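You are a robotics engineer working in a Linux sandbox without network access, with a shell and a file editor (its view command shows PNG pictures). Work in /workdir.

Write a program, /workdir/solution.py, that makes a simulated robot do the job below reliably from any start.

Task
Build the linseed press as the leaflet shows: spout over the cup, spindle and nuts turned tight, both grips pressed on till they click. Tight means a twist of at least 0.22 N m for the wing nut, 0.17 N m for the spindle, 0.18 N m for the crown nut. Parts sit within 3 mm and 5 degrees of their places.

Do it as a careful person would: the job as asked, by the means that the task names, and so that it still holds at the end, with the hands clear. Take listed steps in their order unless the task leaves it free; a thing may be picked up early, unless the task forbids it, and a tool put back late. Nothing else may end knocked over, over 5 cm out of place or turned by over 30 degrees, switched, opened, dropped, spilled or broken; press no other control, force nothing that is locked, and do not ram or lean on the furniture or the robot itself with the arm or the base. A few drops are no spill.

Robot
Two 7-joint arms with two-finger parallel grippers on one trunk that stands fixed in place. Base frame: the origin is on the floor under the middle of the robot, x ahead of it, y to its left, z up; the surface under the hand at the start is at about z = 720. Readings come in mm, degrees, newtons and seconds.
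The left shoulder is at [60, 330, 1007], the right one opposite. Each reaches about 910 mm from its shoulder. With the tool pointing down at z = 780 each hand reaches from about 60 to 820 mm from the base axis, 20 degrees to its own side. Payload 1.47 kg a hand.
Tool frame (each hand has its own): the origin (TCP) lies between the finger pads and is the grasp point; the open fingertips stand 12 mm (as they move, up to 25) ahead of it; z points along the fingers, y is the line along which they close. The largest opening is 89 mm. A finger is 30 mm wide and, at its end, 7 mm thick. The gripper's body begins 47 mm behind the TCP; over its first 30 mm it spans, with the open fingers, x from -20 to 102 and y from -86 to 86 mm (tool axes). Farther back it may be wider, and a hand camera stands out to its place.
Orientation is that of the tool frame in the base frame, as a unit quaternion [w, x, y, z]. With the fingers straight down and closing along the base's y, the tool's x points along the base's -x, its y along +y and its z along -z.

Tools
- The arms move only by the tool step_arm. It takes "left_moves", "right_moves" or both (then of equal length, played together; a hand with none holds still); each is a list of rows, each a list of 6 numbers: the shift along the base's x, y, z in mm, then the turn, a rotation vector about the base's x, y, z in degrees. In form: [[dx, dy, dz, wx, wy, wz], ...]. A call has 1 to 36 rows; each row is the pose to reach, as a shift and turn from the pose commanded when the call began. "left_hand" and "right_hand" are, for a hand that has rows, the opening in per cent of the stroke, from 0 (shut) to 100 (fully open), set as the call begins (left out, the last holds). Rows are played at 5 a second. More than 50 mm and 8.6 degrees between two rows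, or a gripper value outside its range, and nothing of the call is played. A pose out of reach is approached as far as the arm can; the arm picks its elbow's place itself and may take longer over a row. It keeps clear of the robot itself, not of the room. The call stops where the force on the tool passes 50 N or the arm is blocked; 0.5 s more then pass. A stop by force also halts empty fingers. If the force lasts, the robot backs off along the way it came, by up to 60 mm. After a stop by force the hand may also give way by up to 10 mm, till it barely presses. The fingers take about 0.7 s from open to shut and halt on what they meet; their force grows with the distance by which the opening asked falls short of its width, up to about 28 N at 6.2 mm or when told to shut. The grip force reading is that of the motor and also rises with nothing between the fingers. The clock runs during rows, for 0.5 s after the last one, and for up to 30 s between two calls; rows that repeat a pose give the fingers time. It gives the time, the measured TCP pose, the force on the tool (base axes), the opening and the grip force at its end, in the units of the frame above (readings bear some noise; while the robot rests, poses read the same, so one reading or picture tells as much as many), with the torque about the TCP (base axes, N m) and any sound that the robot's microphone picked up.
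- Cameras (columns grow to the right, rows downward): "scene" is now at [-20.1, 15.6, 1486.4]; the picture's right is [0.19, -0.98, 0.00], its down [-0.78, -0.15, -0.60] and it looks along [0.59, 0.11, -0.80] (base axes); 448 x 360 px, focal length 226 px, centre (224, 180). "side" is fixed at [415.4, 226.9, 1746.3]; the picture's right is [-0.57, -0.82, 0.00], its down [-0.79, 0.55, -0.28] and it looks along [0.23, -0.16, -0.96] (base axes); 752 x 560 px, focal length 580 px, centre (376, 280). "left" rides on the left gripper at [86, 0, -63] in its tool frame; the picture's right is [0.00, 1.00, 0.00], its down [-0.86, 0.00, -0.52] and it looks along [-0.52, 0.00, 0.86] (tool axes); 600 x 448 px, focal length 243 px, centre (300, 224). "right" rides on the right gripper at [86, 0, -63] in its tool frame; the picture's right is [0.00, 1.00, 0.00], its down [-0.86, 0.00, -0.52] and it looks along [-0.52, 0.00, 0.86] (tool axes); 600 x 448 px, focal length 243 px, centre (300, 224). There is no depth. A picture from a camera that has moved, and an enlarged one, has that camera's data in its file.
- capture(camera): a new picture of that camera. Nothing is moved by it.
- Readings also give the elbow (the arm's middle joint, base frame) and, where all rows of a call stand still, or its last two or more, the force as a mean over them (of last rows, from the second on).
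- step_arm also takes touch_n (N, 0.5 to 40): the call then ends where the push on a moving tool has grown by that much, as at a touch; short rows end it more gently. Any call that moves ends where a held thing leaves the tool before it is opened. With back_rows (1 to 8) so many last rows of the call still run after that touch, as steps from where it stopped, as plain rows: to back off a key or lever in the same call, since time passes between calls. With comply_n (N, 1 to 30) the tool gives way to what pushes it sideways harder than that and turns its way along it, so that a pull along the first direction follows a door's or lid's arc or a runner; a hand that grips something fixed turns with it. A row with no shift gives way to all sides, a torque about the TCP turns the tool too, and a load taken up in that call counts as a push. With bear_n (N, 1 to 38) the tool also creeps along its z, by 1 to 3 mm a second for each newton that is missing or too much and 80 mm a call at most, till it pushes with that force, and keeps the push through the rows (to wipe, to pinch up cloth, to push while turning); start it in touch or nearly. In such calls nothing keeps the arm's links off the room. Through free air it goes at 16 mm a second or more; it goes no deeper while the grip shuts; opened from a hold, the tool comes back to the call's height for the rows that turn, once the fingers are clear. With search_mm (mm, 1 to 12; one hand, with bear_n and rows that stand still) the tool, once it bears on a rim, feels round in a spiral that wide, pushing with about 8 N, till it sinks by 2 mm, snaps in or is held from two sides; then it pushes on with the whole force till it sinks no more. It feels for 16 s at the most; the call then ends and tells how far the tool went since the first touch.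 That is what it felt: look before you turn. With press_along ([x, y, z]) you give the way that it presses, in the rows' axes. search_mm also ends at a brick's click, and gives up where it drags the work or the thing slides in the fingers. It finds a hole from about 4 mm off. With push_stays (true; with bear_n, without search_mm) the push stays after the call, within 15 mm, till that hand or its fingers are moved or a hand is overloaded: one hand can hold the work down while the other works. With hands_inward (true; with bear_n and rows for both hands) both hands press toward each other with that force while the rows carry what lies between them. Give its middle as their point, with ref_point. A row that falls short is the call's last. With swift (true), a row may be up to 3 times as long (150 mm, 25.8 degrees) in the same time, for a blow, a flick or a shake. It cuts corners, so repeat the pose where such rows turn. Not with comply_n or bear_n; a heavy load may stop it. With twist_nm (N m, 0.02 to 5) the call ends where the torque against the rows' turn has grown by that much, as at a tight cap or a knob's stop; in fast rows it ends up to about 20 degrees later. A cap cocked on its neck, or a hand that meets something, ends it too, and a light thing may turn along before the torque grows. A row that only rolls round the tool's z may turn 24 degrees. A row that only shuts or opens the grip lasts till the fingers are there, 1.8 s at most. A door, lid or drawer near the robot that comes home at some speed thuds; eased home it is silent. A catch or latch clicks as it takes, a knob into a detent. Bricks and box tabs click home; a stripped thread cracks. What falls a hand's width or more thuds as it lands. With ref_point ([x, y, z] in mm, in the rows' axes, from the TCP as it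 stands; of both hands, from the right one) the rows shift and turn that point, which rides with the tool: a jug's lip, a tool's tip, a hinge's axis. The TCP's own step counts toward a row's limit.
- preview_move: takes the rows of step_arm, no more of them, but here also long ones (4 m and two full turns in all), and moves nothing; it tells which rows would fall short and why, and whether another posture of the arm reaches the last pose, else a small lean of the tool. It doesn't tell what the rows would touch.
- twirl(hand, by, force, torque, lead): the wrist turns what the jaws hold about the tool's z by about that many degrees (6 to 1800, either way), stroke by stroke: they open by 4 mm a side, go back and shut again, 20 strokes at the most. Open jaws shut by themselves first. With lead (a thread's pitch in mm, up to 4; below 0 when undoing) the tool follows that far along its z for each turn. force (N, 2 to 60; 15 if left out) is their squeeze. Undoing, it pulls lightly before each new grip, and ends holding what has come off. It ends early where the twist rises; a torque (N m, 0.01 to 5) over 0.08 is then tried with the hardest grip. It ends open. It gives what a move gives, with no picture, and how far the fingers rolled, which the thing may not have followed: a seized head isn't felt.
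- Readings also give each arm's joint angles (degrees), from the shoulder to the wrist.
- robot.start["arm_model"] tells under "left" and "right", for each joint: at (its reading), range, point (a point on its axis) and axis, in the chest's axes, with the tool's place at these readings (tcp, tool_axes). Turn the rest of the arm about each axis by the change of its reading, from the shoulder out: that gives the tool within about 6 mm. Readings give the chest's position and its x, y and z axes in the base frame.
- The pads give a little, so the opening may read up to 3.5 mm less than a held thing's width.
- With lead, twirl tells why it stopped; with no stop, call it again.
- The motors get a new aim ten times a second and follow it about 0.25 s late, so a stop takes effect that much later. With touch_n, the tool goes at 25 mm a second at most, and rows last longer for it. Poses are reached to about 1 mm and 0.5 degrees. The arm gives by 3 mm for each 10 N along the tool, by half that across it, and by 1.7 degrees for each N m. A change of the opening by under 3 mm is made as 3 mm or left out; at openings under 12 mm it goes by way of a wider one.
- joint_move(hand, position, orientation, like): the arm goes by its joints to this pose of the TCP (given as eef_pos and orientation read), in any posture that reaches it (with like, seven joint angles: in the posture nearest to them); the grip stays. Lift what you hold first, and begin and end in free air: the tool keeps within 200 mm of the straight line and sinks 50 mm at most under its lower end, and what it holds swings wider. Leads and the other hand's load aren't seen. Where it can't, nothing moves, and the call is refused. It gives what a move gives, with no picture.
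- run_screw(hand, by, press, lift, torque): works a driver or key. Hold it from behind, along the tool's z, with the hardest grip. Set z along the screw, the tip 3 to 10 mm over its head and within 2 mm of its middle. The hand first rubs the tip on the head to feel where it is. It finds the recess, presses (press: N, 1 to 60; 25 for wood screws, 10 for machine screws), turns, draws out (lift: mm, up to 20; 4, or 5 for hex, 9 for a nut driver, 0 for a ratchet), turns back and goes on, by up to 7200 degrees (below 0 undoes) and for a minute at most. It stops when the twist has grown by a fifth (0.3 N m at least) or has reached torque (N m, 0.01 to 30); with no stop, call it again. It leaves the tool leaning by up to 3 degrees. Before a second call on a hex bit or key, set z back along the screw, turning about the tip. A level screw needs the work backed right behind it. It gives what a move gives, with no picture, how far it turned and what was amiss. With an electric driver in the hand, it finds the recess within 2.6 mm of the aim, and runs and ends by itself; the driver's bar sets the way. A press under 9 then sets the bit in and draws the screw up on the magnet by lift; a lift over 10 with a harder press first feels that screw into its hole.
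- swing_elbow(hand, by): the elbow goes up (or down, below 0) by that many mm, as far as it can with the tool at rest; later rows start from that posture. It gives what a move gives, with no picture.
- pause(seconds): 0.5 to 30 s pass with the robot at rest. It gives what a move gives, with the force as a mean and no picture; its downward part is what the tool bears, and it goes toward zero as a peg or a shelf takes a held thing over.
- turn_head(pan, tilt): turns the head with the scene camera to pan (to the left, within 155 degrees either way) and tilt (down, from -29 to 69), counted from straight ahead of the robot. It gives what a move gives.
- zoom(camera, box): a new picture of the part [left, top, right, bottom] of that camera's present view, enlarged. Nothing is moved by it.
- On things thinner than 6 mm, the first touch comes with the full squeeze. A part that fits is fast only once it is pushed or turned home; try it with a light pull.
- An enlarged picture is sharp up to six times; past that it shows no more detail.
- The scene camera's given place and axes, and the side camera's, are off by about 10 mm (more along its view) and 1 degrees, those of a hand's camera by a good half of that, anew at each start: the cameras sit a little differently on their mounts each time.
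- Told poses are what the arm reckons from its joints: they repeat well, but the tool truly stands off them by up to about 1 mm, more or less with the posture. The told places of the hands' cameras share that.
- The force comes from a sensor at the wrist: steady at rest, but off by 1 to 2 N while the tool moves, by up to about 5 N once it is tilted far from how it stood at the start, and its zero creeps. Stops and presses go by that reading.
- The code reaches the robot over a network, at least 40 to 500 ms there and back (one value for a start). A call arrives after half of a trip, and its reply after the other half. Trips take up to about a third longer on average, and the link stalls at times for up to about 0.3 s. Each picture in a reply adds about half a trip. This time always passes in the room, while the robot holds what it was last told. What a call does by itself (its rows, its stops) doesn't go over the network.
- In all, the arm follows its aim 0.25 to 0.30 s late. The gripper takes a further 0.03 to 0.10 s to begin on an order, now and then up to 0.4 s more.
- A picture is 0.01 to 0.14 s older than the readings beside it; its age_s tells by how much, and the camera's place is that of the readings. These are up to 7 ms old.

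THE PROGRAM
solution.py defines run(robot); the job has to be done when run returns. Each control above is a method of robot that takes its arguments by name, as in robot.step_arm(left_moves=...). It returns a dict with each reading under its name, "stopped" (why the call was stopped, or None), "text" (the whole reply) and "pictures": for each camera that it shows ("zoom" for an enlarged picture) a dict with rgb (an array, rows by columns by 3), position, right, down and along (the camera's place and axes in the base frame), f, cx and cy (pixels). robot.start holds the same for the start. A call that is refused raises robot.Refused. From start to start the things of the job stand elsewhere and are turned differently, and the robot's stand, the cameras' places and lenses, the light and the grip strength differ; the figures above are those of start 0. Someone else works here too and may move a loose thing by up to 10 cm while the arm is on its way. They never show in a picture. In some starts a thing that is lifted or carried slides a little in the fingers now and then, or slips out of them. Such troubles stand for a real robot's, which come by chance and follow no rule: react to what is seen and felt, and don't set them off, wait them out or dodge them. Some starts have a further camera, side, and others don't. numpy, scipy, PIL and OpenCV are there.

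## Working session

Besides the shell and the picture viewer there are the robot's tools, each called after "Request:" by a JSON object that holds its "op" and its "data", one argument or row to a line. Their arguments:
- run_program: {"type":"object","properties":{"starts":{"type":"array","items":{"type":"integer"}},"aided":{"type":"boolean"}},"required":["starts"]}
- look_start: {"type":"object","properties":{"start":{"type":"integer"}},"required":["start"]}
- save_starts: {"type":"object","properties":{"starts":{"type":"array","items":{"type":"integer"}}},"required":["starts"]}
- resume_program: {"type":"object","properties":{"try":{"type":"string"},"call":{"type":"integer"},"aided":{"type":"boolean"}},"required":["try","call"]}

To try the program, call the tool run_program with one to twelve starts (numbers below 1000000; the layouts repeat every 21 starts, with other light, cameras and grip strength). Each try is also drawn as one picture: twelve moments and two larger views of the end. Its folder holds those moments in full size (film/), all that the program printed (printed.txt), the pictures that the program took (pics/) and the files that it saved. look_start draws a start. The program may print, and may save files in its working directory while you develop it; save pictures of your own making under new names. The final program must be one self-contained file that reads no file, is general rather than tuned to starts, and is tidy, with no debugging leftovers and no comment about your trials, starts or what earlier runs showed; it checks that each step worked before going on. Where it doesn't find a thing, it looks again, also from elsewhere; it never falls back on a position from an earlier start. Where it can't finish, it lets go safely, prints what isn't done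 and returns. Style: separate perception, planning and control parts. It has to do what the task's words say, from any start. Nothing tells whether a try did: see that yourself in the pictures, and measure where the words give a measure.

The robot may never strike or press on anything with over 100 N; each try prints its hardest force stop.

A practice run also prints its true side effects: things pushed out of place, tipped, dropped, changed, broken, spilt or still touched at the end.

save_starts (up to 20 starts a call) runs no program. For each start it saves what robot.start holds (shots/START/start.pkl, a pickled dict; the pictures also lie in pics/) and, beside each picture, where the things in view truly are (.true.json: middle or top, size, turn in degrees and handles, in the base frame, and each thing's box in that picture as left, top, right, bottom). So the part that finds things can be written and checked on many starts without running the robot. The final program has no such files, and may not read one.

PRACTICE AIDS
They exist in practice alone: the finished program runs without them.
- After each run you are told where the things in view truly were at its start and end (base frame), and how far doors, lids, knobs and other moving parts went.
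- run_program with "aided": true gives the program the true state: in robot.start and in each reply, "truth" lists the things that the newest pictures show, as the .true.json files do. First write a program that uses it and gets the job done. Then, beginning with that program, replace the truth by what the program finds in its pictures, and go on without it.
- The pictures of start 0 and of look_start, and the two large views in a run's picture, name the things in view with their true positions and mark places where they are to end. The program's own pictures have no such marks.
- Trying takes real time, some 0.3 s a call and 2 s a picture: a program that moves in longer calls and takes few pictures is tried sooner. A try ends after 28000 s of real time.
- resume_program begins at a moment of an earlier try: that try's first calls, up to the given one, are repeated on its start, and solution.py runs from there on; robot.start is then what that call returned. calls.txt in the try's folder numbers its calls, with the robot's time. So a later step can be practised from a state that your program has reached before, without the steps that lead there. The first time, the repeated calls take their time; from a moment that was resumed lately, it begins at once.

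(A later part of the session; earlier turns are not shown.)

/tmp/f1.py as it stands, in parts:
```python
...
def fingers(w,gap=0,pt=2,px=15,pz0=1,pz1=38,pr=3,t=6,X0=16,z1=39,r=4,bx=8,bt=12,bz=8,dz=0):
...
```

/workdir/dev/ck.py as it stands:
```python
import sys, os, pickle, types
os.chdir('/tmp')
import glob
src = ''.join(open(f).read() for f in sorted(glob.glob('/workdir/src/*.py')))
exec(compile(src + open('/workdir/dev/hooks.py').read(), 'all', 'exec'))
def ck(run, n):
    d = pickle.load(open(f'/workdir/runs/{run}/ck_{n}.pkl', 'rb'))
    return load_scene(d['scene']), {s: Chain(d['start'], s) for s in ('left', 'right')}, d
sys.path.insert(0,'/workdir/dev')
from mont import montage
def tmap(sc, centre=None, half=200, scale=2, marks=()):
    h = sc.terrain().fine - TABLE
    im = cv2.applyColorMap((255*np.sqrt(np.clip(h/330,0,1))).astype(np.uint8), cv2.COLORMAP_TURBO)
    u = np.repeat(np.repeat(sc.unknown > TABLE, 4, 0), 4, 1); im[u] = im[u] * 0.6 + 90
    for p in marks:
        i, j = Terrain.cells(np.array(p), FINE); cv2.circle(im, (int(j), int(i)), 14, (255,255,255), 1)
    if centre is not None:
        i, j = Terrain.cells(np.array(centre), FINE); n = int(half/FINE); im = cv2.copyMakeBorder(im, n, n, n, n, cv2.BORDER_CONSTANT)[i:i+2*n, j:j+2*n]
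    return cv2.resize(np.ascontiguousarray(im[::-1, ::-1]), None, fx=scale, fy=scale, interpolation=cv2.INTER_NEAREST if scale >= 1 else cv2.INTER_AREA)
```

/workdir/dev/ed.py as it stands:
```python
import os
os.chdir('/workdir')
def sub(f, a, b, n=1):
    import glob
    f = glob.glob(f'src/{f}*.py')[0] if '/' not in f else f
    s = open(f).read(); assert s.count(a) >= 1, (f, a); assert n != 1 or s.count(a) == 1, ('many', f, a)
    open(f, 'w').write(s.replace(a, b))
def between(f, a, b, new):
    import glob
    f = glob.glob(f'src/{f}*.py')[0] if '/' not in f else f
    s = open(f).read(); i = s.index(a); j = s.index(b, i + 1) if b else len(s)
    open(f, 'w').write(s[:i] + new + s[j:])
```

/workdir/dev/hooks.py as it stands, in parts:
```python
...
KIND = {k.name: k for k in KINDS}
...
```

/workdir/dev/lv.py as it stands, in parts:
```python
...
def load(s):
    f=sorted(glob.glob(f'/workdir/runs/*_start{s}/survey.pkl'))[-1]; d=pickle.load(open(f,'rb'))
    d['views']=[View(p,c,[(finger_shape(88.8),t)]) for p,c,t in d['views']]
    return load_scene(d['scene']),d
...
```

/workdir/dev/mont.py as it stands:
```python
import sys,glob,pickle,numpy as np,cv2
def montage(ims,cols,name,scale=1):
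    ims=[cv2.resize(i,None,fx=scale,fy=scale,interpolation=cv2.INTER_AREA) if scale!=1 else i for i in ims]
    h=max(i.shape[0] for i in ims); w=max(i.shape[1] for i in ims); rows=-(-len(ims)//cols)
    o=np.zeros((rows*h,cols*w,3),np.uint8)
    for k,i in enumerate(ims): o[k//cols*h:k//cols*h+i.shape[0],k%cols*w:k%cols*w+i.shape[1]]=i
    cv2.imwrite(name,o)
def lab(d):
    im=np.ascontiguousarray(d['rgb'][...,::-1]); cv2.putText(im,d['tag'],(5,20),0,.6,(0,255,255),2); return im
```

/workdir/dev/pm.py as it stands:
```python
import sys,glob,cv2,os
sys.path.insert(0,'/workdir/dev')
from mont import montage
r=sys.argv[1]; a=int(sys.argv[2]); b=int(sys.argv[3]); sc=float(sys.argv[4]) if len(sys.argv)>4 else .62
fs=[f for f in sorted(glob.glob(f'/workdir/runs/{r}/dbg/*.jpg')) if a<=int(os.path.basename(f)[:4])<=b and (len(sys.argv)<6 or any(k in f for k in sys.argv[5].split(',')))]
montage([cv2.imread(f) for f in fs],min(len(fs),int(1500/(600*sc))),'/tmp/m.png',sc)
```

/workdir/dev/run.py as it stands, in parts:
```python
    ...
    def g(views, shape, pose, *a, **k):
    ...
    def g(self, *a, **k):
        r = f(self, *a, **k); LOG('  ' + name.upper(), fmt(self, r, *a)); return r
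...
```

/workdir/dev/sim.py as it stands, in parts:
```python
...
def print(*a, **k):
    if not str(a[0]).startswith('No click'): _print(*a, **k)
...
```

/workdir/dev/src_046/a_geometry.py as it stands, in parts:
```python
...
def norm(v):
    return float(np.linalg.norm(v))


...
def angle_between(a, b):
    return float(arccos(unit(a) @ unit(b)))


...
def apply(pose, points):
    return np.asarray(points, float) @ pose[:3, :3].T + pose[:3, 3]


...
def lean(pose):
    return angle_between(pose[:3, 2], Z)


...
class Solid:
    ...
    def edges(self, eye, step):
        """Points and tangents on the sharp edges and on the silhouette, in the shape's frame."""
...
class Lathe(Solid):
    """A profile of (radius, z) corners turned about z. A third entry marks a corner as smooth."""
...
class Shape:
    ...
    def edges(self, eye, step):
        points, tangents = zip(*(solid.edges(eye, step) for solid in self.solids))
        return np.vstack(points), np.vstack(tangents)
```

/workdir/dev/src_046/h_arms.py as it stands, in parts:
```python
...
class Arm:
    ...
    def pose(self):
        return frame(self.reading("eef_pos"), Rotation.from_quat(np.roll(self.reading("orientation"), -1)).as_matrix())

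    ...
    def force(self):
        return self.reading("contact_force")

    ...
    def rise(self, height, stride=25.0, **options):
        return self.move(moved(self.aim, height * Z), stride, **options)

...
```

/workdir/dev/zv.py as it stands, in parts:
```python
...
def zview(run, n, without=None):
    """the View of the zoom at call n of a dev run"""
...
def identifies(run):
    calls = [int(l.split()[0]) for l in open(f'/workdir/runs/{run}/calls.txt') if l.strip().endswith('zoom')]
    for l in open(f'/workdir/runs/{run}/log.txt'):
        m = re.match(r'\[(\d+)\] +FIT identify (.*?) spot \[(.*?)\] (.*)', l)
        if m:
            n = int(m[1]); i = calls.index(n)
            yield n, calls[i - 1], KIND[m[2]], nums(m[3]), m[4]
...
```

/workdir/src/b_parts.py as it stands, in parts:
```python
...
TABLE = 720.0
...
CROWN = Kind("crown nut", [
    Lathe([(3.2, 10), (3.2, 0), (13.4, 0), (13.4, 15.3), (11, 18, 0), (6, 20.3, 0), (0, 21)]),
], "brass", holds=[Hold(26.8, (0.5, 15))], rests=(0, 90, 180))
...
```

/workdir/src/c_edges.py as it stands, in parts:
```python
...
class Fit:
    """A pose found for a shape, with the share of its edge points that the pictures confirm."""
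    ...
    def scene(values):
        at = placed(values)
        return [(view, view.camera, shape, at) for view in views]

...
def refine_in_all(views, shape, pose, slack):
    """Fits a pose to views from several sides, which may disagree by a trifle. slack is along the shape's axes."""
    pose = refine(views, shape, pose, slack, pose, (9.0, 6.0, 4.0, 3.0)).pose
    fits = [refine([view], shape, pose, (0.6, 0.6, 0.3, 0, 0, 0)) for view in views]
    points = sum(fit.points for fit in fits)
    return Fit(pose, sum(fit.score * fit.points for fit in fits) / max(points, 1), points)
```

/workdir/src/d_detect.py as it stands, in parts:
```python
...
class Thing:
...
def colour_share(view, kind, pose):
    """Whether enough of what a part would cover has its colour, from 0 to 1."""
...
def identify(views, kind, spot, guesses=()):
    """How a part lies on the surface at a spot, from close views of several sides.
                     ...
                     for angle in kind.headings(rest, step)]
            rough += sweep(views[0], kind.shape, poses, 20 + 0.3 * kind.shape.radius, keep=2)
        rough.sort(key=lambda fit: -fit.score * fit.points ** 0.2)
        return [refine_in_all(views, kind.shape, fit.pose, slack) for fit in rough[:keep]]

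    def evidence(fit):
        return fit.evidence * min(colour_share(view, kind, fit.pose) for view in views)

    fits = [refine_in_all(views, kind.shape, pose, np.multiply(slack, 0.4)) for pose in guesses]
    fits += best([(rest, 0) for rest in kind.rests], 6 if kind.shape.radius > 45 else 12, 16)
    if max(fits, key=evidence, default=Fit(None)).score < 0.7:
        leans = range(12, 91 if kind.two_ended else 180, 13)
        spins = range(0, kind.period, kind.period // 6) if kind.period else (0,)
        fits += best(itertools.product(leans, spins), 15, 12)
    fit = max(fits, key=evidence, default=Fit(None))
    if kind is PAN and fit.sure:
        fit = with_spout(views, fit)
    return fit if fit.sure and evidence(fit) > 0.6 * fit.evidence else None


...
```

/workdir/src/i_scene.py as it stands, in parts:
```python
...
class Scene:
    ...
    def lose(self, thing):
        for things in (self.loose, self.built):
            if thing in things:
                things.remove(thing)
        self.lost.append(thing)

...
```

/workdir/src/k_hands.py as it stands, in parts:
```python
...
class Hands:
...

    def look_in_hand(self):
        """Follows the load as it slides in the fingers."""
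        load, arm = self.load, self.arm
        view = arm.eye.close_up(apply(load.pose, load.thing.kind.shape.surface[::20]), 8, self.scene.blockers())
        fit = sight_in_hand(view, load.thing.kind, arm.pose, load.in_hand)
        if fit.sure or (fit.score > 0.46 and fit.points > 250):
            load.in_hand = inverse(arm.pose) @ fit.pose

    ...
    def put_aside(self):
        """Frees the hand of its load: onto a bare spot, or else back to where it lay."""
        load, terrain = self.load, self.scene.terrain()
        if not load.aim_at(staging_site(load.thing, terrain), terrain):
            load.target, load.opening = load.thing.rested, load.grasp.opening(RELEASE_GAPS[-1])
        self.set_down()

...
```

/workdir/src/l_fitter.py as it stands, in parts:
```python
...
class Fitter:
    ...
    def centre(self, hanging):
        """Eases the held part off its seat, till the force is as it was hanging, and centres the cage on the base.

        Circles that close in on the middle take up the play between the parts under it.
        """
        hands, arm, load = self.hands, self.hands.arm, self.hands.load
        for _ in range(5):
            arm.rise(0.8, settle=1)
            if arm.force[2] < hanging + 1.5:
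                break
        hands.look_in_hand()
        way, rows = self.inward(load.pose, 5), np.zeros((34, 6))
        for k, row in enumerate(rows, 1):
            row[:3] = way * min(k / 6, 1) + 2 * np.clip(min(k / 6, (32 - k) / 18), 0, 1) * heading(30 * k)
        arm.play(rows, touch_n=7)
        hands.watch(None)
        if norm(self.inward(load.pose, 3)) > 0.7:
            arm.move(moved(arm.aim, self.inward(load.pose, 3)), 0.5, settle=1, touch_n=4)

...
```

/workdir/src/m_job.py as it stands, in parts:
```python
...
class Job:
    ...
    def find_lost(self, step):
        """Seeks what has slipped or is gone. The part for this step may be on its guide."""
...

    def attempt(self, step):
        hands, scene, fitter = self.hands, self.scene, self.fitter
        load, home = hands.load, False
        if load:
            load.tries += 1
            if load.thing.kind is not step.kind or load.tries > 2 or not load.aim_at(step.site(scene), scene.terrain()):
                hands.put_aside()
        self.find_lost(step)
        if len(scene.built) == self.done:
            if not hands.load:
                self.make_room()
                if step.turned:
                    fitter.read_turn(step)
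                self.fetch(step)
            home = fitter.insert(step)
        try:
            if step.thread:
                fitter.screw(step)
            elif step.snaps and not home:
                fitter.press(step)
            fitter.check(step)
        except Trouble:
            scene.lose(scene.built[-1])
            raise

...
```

```bash
cd /workdir; cat > /tmp/e1.py <<'EOF'
exec(open('/workdir/dev/ed.py').read())
sub('l_','''        for _ in range(5):
            arm.rise(0.8, settle=1)
            if arm.force[2] < hanging + 1.5:
                break
        hands.look_in_hand()
''','''        highest = arm.pose[2, 3] + 2.2
        for _ in range(12):
            arm.rise(0.8, settle=1)
            if arm.force[2] < hanging + 1.5 or arm.pose[2, 3] > highest:
                break
        hands.look_in_hand(least=0.66)
''')
sub('k_','''    def look_in_hand(self):
        """Follows the load as it slides in the fingers."""''','''    def look_in_hand(self, least=0.46):
        """Follows the load as it slides in the fingers, where the fit has at least that score."""''')
sub('k_','''        if fit.sure or (fit.score > 0.46 and fit.points > 250):''','''        if fit.score > least and (fit.sure or fit.points > 250):''')
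sub('m_','''                hands.put_aside()
        self.find_lost(step)''','''                hands.put_aside()
                scene.lose(load.thing)
        self.find_lost(step)''')
sub('m_','''    def attempt(self, step):
''','''    def attempt(self, step):
        """One try at a step. A part that does not go in as it is held is laid aside and studied anew."""
''')
EOF
python3 /tmp/e1.py; cat src/h_arms.py | sed -n 1,153p | head -125; tail -n 3 /tmp/o1
```

```text
# =============================================================================
# Control: the arms
# =============================================================================

class Trouble(Exception):
    """A step did not go as planned; the job looks again and tries anew."""


class OutOfSight(Trouble):
    """No camera can be brought to see a spot."""


class Slip(Trouble):
    """A part has left the fingers."""


class Link:
    """The robot, with the newest readings that it sent and the number of clicks that it has heard."""

    def __init__(self, robot):
        self.robot, self.readings, self.clicks = robot, robot.start, 0

    def call(self, control, **arguments):
        try:
            self.readings = getattr(self.robot, control)(**arguments)
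        except self.robot.Refused as refusal:
            raise Trouble(f"{control} was refused: {refusal}") from refusal
        self.clicks += bool(re.search("heard:.*(click|snap)", self.readings["text"]))
        return self.readings


class Arm:
    """One arm with its hand and camera."""

    def __init__(self, link, side):
        self.link, self.side = link, side
        self.chain = Chain(link.robot.start, side)
        self.eye = Eye(link.robot, self)
        self.aim = self.pose

    def reading(self, name):
        return np.array(self.link.readings[f"{self.side}_{name}"], float)

    @property
    def pose(self):
        return frame(self.reading("eef_pos"), Rotation.from_quat(np.roll(self.reading("orientation"), -1)).as_matrix())

    @property
    def width(self):
        return float(self.reading("gripper_width"))

    @property
    def force(self):
        return self.reading("contact_force")

    @property
    def twist(self):
        """The torque that holds the tool back from turning clockwise, seen from above."""
        return float(self.reading("moment")[2])

    @contextlib.contextmanager
    def trying(self, pose):
        """Makes later plans shun a pose if the way to it ends in trouble."""
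        try:
            yield
        except Trouble as trouble:
            if not isinstance(trouble, Slip):
                self.chain.shunned.append(pose)
            raise

    def act(self, control, aim=None, **arguments):
        """Makes a call that moves this arm towards aim. Tells why it was stopped, or None."""
        reply = self.link.call(control, **arguments)
        fell_short = aim is not None and "out of reach" in reply["text"]
        self.aim = self.pose if reply["stopped"] or fell_short or aim is None else aim
        if fell_short and max(distance(self.pose, aim)) > 4:
            return reply["stopped"] or "the arm does not reach that far"
        return reply["stopped"]

    def play(self, rows, opening=None, **options):
        """Plays rows of shifts and turns."""
        rows = np.round(rows, 3)
        options[f"{self.side}_moves"] = rows.tolist()
        if opening is not None:
            options[f"{self.side}_hand"] = float(np.clip(100 * opening / STROKE, 0, 100))
        aim = frame(self.aim[:3, 3] + rows[-1, :3], rotation(rows[-1, 3:]) @ self.aim[:3, :3])
        return self.act("step_arm", None if "bear_n" in options else aim, **options)

    def move(self, goal, stride=35.0, settle=0, **options):
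        """Goes straight to a pose, by at most stride in each row, and rests there for `settle` rows."""
        while True:
            way = np.append(goal[:3, 3] - self.aim[:3, 3], rotation_vector(goal @ inverse(self.aim)))
            count = int(max(norm(way[:3]) / stride, norm(way[3:]) / 7.5)) + 1
            shares = np.minimum(np.arange(1, count + settle + 1) / count, 1)
            stopped = self.play(np.outer(shares, way)[:36], **options)
            if stopped or count <= 36:
                return stopped

    def rise(self, height, stride=25.0, **options):
        return self.move(moved(self.aim, height * Z), stride, **options)

    @property
    def roll_left(self):
        """How far the wrist can still turn clockwise, seen from above, with some to spare."""
        return 140 - self.chain.roll_sense * float(self.reading("joint angles")[6])

    def roll(self, angle, sink=0.0, stride=18.0, **options):
        """Turns clockwise, seen from above, about the tool's own axis."""
        count, way = int(abs(angle) / stride) + 1, [0, 0, -sink, *(angle * self.aim[:3, 2])]
        return self.play(np.outer(np.arange(1, count + 1) / count, way), **options)

    def open_to(self, opening):
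        return self.play(np.zeros((1, 6)), opening)

    def shut_on(self, width):
        """Shuts the fingers. Tells whether they have met something of that width."""
        self.open_to(0)
        return -4.5 < self.width - width < 2

    def shut_slowly(self):
        """Shuts the fingers in small steps, as long as they press on nothing. Tells whether they got shut."""
        for opening in [*np.arange(self.width - 10, 12, -10), 0]:
            self.open_to(opening)
```

```bash
cd /workdir; tail -n 2 /tmp/o1; cat > /tmp/t11.py <<'EOF'
exec(open('/workdir/dev/ck.py').read())
D=pickle.load(open('/tmp/fa.pkl','rb'))+pickle.load(open('/tmp/fb.pkl','rb'))
print(len(D))
def ev(f,c=.35): return (f[1]-c)*f[2]*f[3]
def sunk(kind,f): return TABLE-apply(f[0],kind.shape.surface)[:,2].min()
def same(kind,a,b):
    ang=angle_between(a[0][:3,2],b[0][:3,2]); ang=min(ang,180-ang) if kind.two_ended else ang
    return norm(apply(a[0],kind.shape.middle)-apply(b[0],kind.shape.middle))<5 and ang<15
S=[]
for run,n,m,name,spot,res,F in D:
    kind=KIND[name]
    if not F: continue
    best=max(F,key=ev)
    if not (best[1]>.5 and ev(best)>20): continue
    S.append((best[1],sunk(kind,best)))
    rivals=[f for f in F if not same(kind,f,best) and ev(f)>.65*ev(best)]
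    d=lambda f:f'{f[1]:.2f}x{f[2]} lean {lean(f[0]):.0f} sunk {sunk(kind,f):.0f}'
    if best[1]>.58 and (rivals and max(f[1] for f in rivals)>best[1]-.04 or sunk(kind,best)>3):
        print(run[:3],run[9:],n,name,d(best),'|',d(max(rivals,key=lambda f:f[1])) if rivals else '')
S=np.array(S); g=S[S[:,0]>.72,1]; print('sunk of good fits',np.percentile(g[g>-8],[0,5,25,50,75,95,100]).round(1))
EOF
python3 /tmp/t11.py
```

```text
117
149
040 53 199 puck 0.62x335 lean 12 sunk 1 | 0.58x348 lean 21 sunk 9
040 57 197 puck 0.77x291 lean 2 sunk 4 | 
040 65 568 spindle 0.63x380 lean 80 sunk 5 | 
040 65 580 spindle 0.61x377 lean 80 sunk 5 | 
046 220 575 spindle 0.67x369 lean 80 sunk 4 | 
046 220 597 spindle 0.64x372 lean 79 sunk 5 | 
046 220 609 spindle 0.65x374 lean 80 sunk 4 | 
046 220 693 spindle 0.62x368 lean 81 sunk 5 | 
046 220 715 spindle 0.65x377 lean 80 sunk 4 | 
046 220 738 spindle 0.70x373 lean 80 sunk 4 | 
046 220 762 spindle 0.63x375 lean 79 sunk 5 | 
046 220 774 spindle 0.61x375 lean 79 sunk 5 | 
046 220 857 spindle 0.61x373 lean 79 sunk 4 | 
046 220 869 spindle 0.61x376 lean 79 sunk 4 | 
049 325 586 spindle 0.75x369 lean 78 sunk 4 | 
049 326 775 crown nut 0.75x330 lean 175 sunk 7 | 0.88x233 lean 3 sunk 2
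sunk of good fits [-1.7 -1.3 -0.2  0.3  1.1  3.   7.4]
```

```bash
cd /workdir; cat > /tmp/e1.py <<'EOF'
exec(open('/workdir/dev/ed.py').read())
sub('d_','''    def evidence(fit):
        return fit.evidence * min(colour_share(view, kind, fit.pose) for view in views)
''','''    def evidence(fit):
        sunk = TABLE - apply(fit.pose, kind.shape.surface)[:, 2].min()
        colour = min(colour_share(view, kind, fit.pose) for view in views)
        return fit.evidence * colour * np.interp(sunk, (5, 9), (1, 0.3))

    def likeliest(fits):
        rated = [(evidence(fit), fit) for fit in fits]
        rivals = [fit for value, fit in rated if value >= 0.75 * max(value for value, _ in rated)]
        return max(rivals, key=lambda fit: fit.score, default=Fit(None))
''')
sub('d_','if max(fits, key=evidence, default=Fit(None)).score < 0.7:','if likeliest(fits).score < 0.7:')
sub('d_','    fit = max(fits, key=evidence, default=Fit(None))\n','    fit = likeliest(fits)\n')
EOF
python3 /tmp/e1.py; ls runs/049_start326/ck_* | tr '\n' ' '; ./mk '{"resume":"049_start326/ck_832.pkl","judge":1,"back":true}'
```

```text
runs/049_start326/ck_130.pkl runs/049_start326/ck_142.pkl runs/049_start326/ck_165.pkl runs/049_start326/ck_187.pkl runs/049_start326/ck_211.pkl runs/049_start326/ck_236.pkl runs/049_start326/ck_260.pkl runs/049_start326/ck_290.pkl runs/049_start326/ck_312.pkl runs/049_start326/ck_335.pkl runs/049_start326/ck_359.pkl runs/049_start326/ck_380.pkl runs/049_start326/ck_402.pkl runs/049_start326/ck_46.pkl runs/049_start326/ck_511.pkl runs/049_start326/ck_639.pkl runs/049_start326/ck_67.pkl runs/049_start326/ck_717.pkl runs/049_start326/ck_745.pkl runs/049_start326/ck_753.pkl runs/049_start326/ck_810.pkl runs/049_start326/ck_821.pkl runs/049_start326/ck_832.pkl runs/049_start326/ck_861.pkl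 runs/049_start326/ck_872.pkl runs/049_start326/ck_883.pkl runs/049_start326/ck_911.pkl runs/049_start326/ck_922.pkl runs/049_start326/ck_932.pkl 
```

Request:
{"op": "resume_program", "data": {
  "try": "049_start326",
  "call": 832,
  "aided": true
}}

```text
start 326: the program ran to its end; ended at 1814 s after 183 calls; force stops 0; side effects: none; picture: runs/050_start326/film.png
truly, at the start (base frame, mm): press base middle [580.0, -19.0, 811.0], turned 170.0 degrees; catch cup middle [756.0, 158.0, 736.0], turned 18.0 degrees; drip pan middle [896.0, -155.0, 729.0], turned -86.0 degrees; drain plate middle [382.0, 105.0, 726.0], turned 96.0 degrees; cage ring middle [615.0, 331.0, 731.0], turned -94.0 degrees; cage ring middle [754.0, -88.0, 731.0], turned 153.0 degrees; cage ring middle [701.0, 247.0, 731.0], turned 86.0 degrees; linseed puck middle [530.0, 197.0, 732.0], turned -173.0 degrees; press piston middle [418.0, -250.0, 738.0], turned 67.0 degrees; crosshead middle [652.0, -218.0, 732.0], turned -84.0 degrees; pillar middle [738.0, -231.0, 794.0], turned -96.0 degrees; thick washer middle [629.0, -378.0, 723.0], turned -36.0 degrees; pillar middle [727.0, -350.0, 794.0], turned -96.0 degrees; thick washer middle [511.0, -217.0, 723.0], turned 21.0 degrees; turning bar middle [343.0, -365.0, 734.0], turned 107.0 degrees; wing nut middle [916.0, -259.0, 730.0], turned 133.0 degrees
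truly, at the end (base frame, mm): press base middle [580.0, -19.0, 811.0], turned 170.0 degrees; catch cup middle [589.0, 33.0, 751.0], turned -27.0 degrees; drip pan middle [578.0, -33.0, 781.0], turned 170.0 degrees; drain plate middle [576.0, -45.0, 782.0], turned 84.0 degrees; cage ring middle [575.0, -44.0, 787.0], turned -130.0 degrees; cage ring middle [575.0, -45.0, 823.0], turned 171.0 degrees; cage ring middle [575.0, -45.0, 805.0], turned 51.0 degrees; linseed puck middle [575.0, -45.0, 800.0], turned 158.0 degrees; press piston middle [576.0, -45.0, 830.0], turned 85.0 degrees; crosshead middle [576.0, -44.0, 872.0], turned -10.0 degrees; pillar middle [509.0, -33.0, 797.0], turned -55.0 degrees; thick washer middle [508.0, -33.0, 881.0], turned -56.0 degrees; pillar middle [642.0, -56.0, 797.0], turned -70.0 degrees; thick washer middle [642.0, -56.0, 881.0], turned 20.0 degrees; turning bar middle [576.0, -44.0, 930.0], turned -80.0 degrees; wing nut middle [509.0, -32.0, 894.0], turned 56.0 degrees
Stopped because the crown nut does not go into its place. Not fitted: crown nut, grip, grip.
off 1.4 0.8 1.5 1.5 1.5 1.4
done 17 calls 1015 cpu 13 wall 3629 ['867:crown nut does not', '878:crown nut does not', '889:crown nut does not', '927:crown nut does not', '938:crown nut does not', '949:crown nut does not', '983:crown nut does not', '994:crown nut does not', '1005:crown nut does not', '1005:crown nut does not']
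```

```bash
cd /workdir; N=16 W=200 ./lg 050_start326 833 930 'PLAN.*\(|FIT (identify|look_at c|look_in)'; python3 dev/pm.py 050_start326 833 920 0.5 'identify,look_at_crown'
```

```text
[838] FIT look_in_hand crown nut 0.63 n=246 at [416.9 78.7 750.6] d [-0. 0. 0.] w [-0. -0. 0.]
[849] FIT identify crown nut spot [417.22 78.84 720.] 0.86 n=299 mid [420.19 84.8 734.29] lean 2
[849] PLAN crown nut 0.4s (right 5.1 lean 2 0 tcp [0.0 0.0 30.0] w 26.8 from [420.0 84.0 721.0] to [385.0 30.0 720.0] 0 42.8 38.8)
[849] PLAN grip 0.5s (right 27.7 lean 30 30 tcp [-19.0 0.0 12.0] w 23 from [602.0 -159.0 731.0] to [536.0 -195.0 731.0] 90 39.0 35.0)
[849] PLAN crown nut 0.1s (right 3.7 lean 2 0 tcp [0.0 0.0 30.0] w 26.8 from [420.0 84.0 721.0] to [575.0 -44.0 928.0] 0 42.8 38.8)
[852] FIT look_at crown nut 0.77 n=234 at [420.1 85. 724.6] d [0.1 0.5 4.1] w [0. 0. 0.]
[862] FIT look_in_hand crown nut 0.81 n=202 at [575.4 -44. 959.9] d [-0.6 -0.3 -0.6] w [0.9 -1.3 -0.]
[867] FIT look_in_hand crown nut 0.78 n=204 at [579.4 -41.9 944.6] d [0.1 0. 0.1] w [-0.1 -0.1 0.]
[873] FIT look_in_hand crown nut 0.81 n=205 at [575.4 -43.8 960.5] d [-0.1 -0. -0.] w [0. 0.1 -0.]
[878] FIT look_in_hand crown nut 0.77 n=204 at [578.6 -41.4 944.6] d [0.1 0. 0.1] w [-0.1 -0.1 0.]
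[884] FIT look_in_hand crown nut 0.81 n=205 at [575.1 -43.7 960.3] d [-0.1 -0. -0.1] w [0. 0.2 -0.]
[889] FIT look_in_hand crown nut 0.78 n=204 at [579.3 -41.9 944.7] d [0.1 0. 0.1] w [-0.1 -0.1 0.]
[894] FIT look_in_hand crown nut 0.82 n=205 at [460.1 134.9 744.6] d [-0.1 -0.1 -0.1] w [0. 0.2 -0.]
[905] FIT identify crown nut spot [460. 135. 720.] 0.85 n=235 mid [460.45 135.37 734.72] lean 2
[905] PLAN crown nut 0.1s (left 3.5 lean 2 0 tcp [0.0 0.0 30.0] w 26.8 from [461.0 135.0 720.0] to [576.0 -44.0 928.0] 0 42.8 38.8)
[911] FIT look_at crown nut 0.70 n=235 at [460.9 135.7 724.7] d [0.1 0.4 4.3] w [0. 0. 0.]
```

View /tmp/m.png

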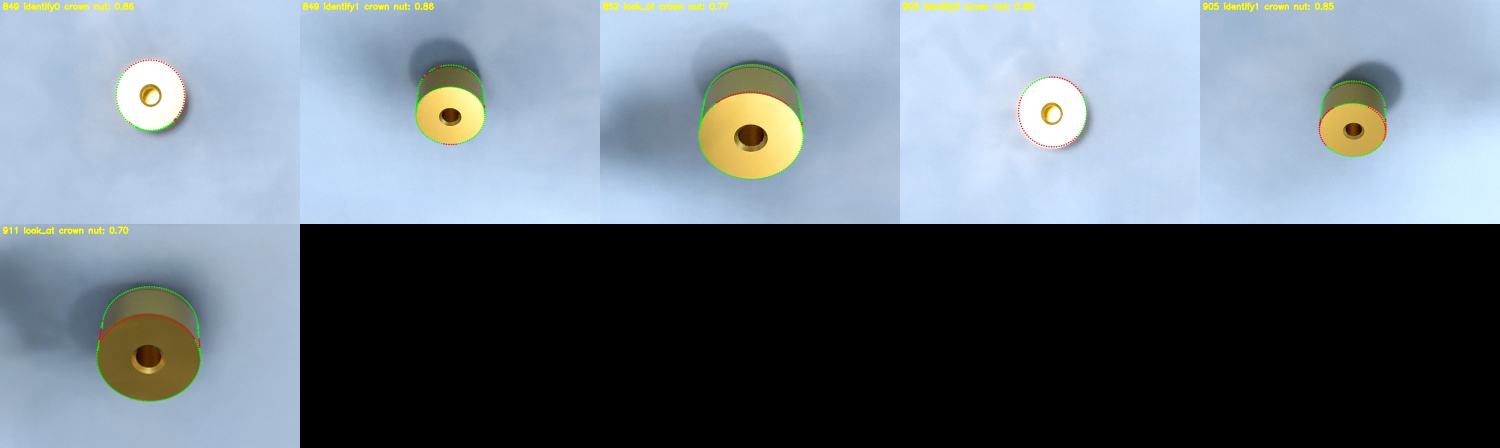

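```bash
cd /workdir; cat > /tmp/e1.py <<'EOF'
exec(open('/workdir/dev/ed.py').read())
sub('b_','''    Lathe([(3.2, 10), (3.2, 0), (13.4, 0), (13.4, 15.3), (11, 18, 0), (6, 20.3, 0), (0, 21)]),''',
'''    Lathe([(3.2, 10, 0), (3.2, 1.1), (4.3, 0), (13.4, 0), (13.4, 15.3), (11, 18, 0), (6, 20.3, 0), (0, 21)]),''')
between('d_','    def evidence(fit):\n        sunk','    fits = [refine_in_all(views, kind.shape, pose, np.multiply','''    def colour(fit):
        return min(colour_share(view, kind, fit.pose) for view in views)

    def likeliest(fits):
        """The fit that accounts for most edges. The clearer the pictures, the more an edge they lack counts."""
        weights = []
        for fit in fits:
            lowest = apply(fit.pose, kind.shape.surface)[:, 2].min() - TABLE
            weights.append(fit.points * colour(fit) * np.interp(lowest, (-9, -5), (0.3, 1))
                           * np.interp(min(abs(lowest - level) for level in levels), (2.5, 5), (1, 0.75)))
        scores = np.array([fit.score for fit in fits])
        chance = max(Fit.CHANCE, 0.7 * scores[np.argmax((scores - Fit.CHANCE) * weights)])
        return fits[np.argmax((scores - chance) * weights)]

''')
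sub('d_','''    fits = [refine_in_all(views, kind.shape, pose, np.multiply(slack, 0.4)) for pose in guesses]
    fits += best([(rest, 0) for rest in kind.rests], 6 if kind.shape.radius > 45 else 12, 16)
''','''    fits = [refine_in_all(views, kind.shape, pose, np.multiply(slack, 0.4)) for pose in guesses]
    fits += best([(rest, 0) for rest in kind.rests], 6 if kind.shape.radius > 45 else 12, 16)
    if not fits:
        return None
''')
sub('d_','evidence(fit) > 0.6 * fit.evidence else None','colour(fit) > 0.6 else None')
EOF
python3 /tmp/e1.py; cat > /tmp/t7.py <<'EOF'
exec(open('/workdir/dev/zv.py').read())
I=[(r,i) for r in ['049_start326'] for i in identifies(r) if i[2] is CROWN]
for run,(n,m,kind,spot,res) in I:
    V=[zview(run,m,CROWN),zview(run,n,CROWN)]
    f=identify(V,CROWN,spot); print(run,n,res,'->',f and (round(f.score,2),f.points,round(lean(f.pose))))
# resumed try: its pictures are numbered from the resume on
run='050_start326'
print(open(f'/workdir/runs/{run}/calls.txt').read().split('\n')[0], len(glob.glob(f'/workdir/runs/{run}/pics/*_zoom.json')), sum(l.strip().endswith('zoom') for l in open(f'/workdir/runs/{run}/calls.txt')))
EOF
python3 /tmp/t7.py; ls runs/050_start326/pics | head -8; ls runs/050_start326/ck*; grep -n zoom runs/050_start326/calls.txt | tail -n 52 | head -4
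```

```text
049_start326 763 NONE -> None
049_start326 775 0.75 n=333 mid [568.11 307.27 723.11] lean 175 -> (0.88, 233, 3)
1 1.6 s step_arm 50 210
1003_zoom.json
1003_zoom.png
1005_zoom.json
1005_zoom.png
1006_zoom.json
1006_zoom.png
1010_zoom.json
1010_zoom.png
runs/050_start326/ck_1005.pkl
runs/050_start326/ck_1015.pkl
runs/050_start326/ck_833.pkl
runs/050_start326/ck_834.pkl
runs/050_start326/ck_867.pkl
runs/050_start326/ck_878.pkl
runs/050_start326/ck_889.pkl
runs/050_start326/ck_927.pkl
runs/050_start326/ck_938.pkl
runs/050_start326/ck_949.pkl
runs/050_start326/ck_983.pkl
runs/050_start326/ck_994.pkl
827:827 1424.7 s zoom
828:828 1425.2 s zoom
832:832 1445.9 s zoom
838:838 1455.9 s zoom
```

```bash
cd /workdir && ls && wc -l src/*.py && cat mk && cat dev/zv.py | head -80
```

```text
dev
lg
mk
pics
runs
shots
solution.py
src
start0
   306 src/a_geometry.py
   196 src/b_parts.py
   274 src/c_edges.py
   329 src/d_detect.py
   133 src/e_eyes.py
   274 src/f_planning.py
   280 src/g_grasps.py
   153 src/h_arms.py
   157 src/i_scene.py
   117 src/j_steps.py
   378 src/k_hands.py
   236 src/l_fitter.py
   197 src/m_job.py
  3030 total
#!/bin/bash
# usage: mk '{"until":3}'  -> dev build;  mk final -> final build
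cd /workdir
if [ "$1" = final ]; then cat src/*.py > solution.py; else echo "${1:-{\}}" > dev/cfg.json; cat src/*.py dev/hooks.py dev/run.py > solution.py; fi
python3 -m py_compile solution.py && rm -rf __pycache__
exec(open('/workdir/dev/logged.py').read())
def zview(run, n, without=None):
    """the View of the zoom at call n of a dev run"""
    side, width = 'left', STROKE
    cks = sorted(int(re.findall(r'ck_(\d+)', f)[0]) for f in glob.glob(f'/workdir/runs/{run}/ck_*.pkl'))
    zooms = sorted(glob.glob(f'/workdir/runs/{run}/pics/*_zoom.json'), key=lambda f: int(os.path.basename(f).split('_')[0]))
    calls = [int(l.split()[0]) for l in open(f'/workdir/runs/{run}/calls.txt') if l.strip().endswith('zoom')]
    f = dict(zip(calls, zooms))[n]
    for l in open(f'/workdir/runs/{run}/log.txt'):
        m = re.match(r'\[(\d+)\] [\d.]+ \w+ ([lr]) .* w ([\d.]+)', l)
        if m and int(m[1]) > n: break
        if m: side, width = {'l': 'left', 'r': 'right'}[m[2]], float(m[3])
    sc, ch, dd = ck(run, max(c for c in cks if c <= n))
    j = json.load(open(f)); rgb = np.array(Image.open(f[:-4] + 'png').convert('RGB'))
    cam = lambda p: frame(p['position'], Rotation.from_matrix(np.column_stack([p['right'], p['down'], p['along']])).as_matrix())
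    st = dd['start']; t0 = frame(st[side + '_eef_pos'], Rotation.from_quat(np.roll(st[side + '_orientation'], -1)).as_matrix())
    tool = cam(j) @ inverse(inverse(t0) @ cam(st['pictures'][side]))
    return View(dict(j, rgb=rgb), tool @ dd['mounts'][side], [(finger_shape(width), tool)] + [(t.kind.shape, t.pose) for t in sc.things if t.kind is not without])
def identifies(run):
    calls = [int(l.split()[0]) for l in open(f'/workdir/runs/{run}/calls.txt') if l.strip().endswith('zoom')]
    for l in open(f'/workdir/runs/{run}/log.txt'):
        m = re.match(r'\[(\d+)\] +FIT identify (.*?) spot \[(.*?)\] (.*)', l)
        if m:
            n = int(m[1]); i = calls.index(n)
            yield n, calls[i - 1], KIND[m[2]], nums(m[3]), m[4]
def drawn(view, shape, pose, crop=None):
    im = np.ascontiguousarray(view.rgb[..., ::-1]).copy()
    o = Outline(view, shape, pose)
    for p, s in zip(o.pixels, o.agreement()):
        cv2.circle(im, tuple(np.round(p * 8).astype(int)), 7, (0, 255, 0) if s > .5 else (0, 0, 255), -1, cv2.LINE_AA, 3)
    return im
```

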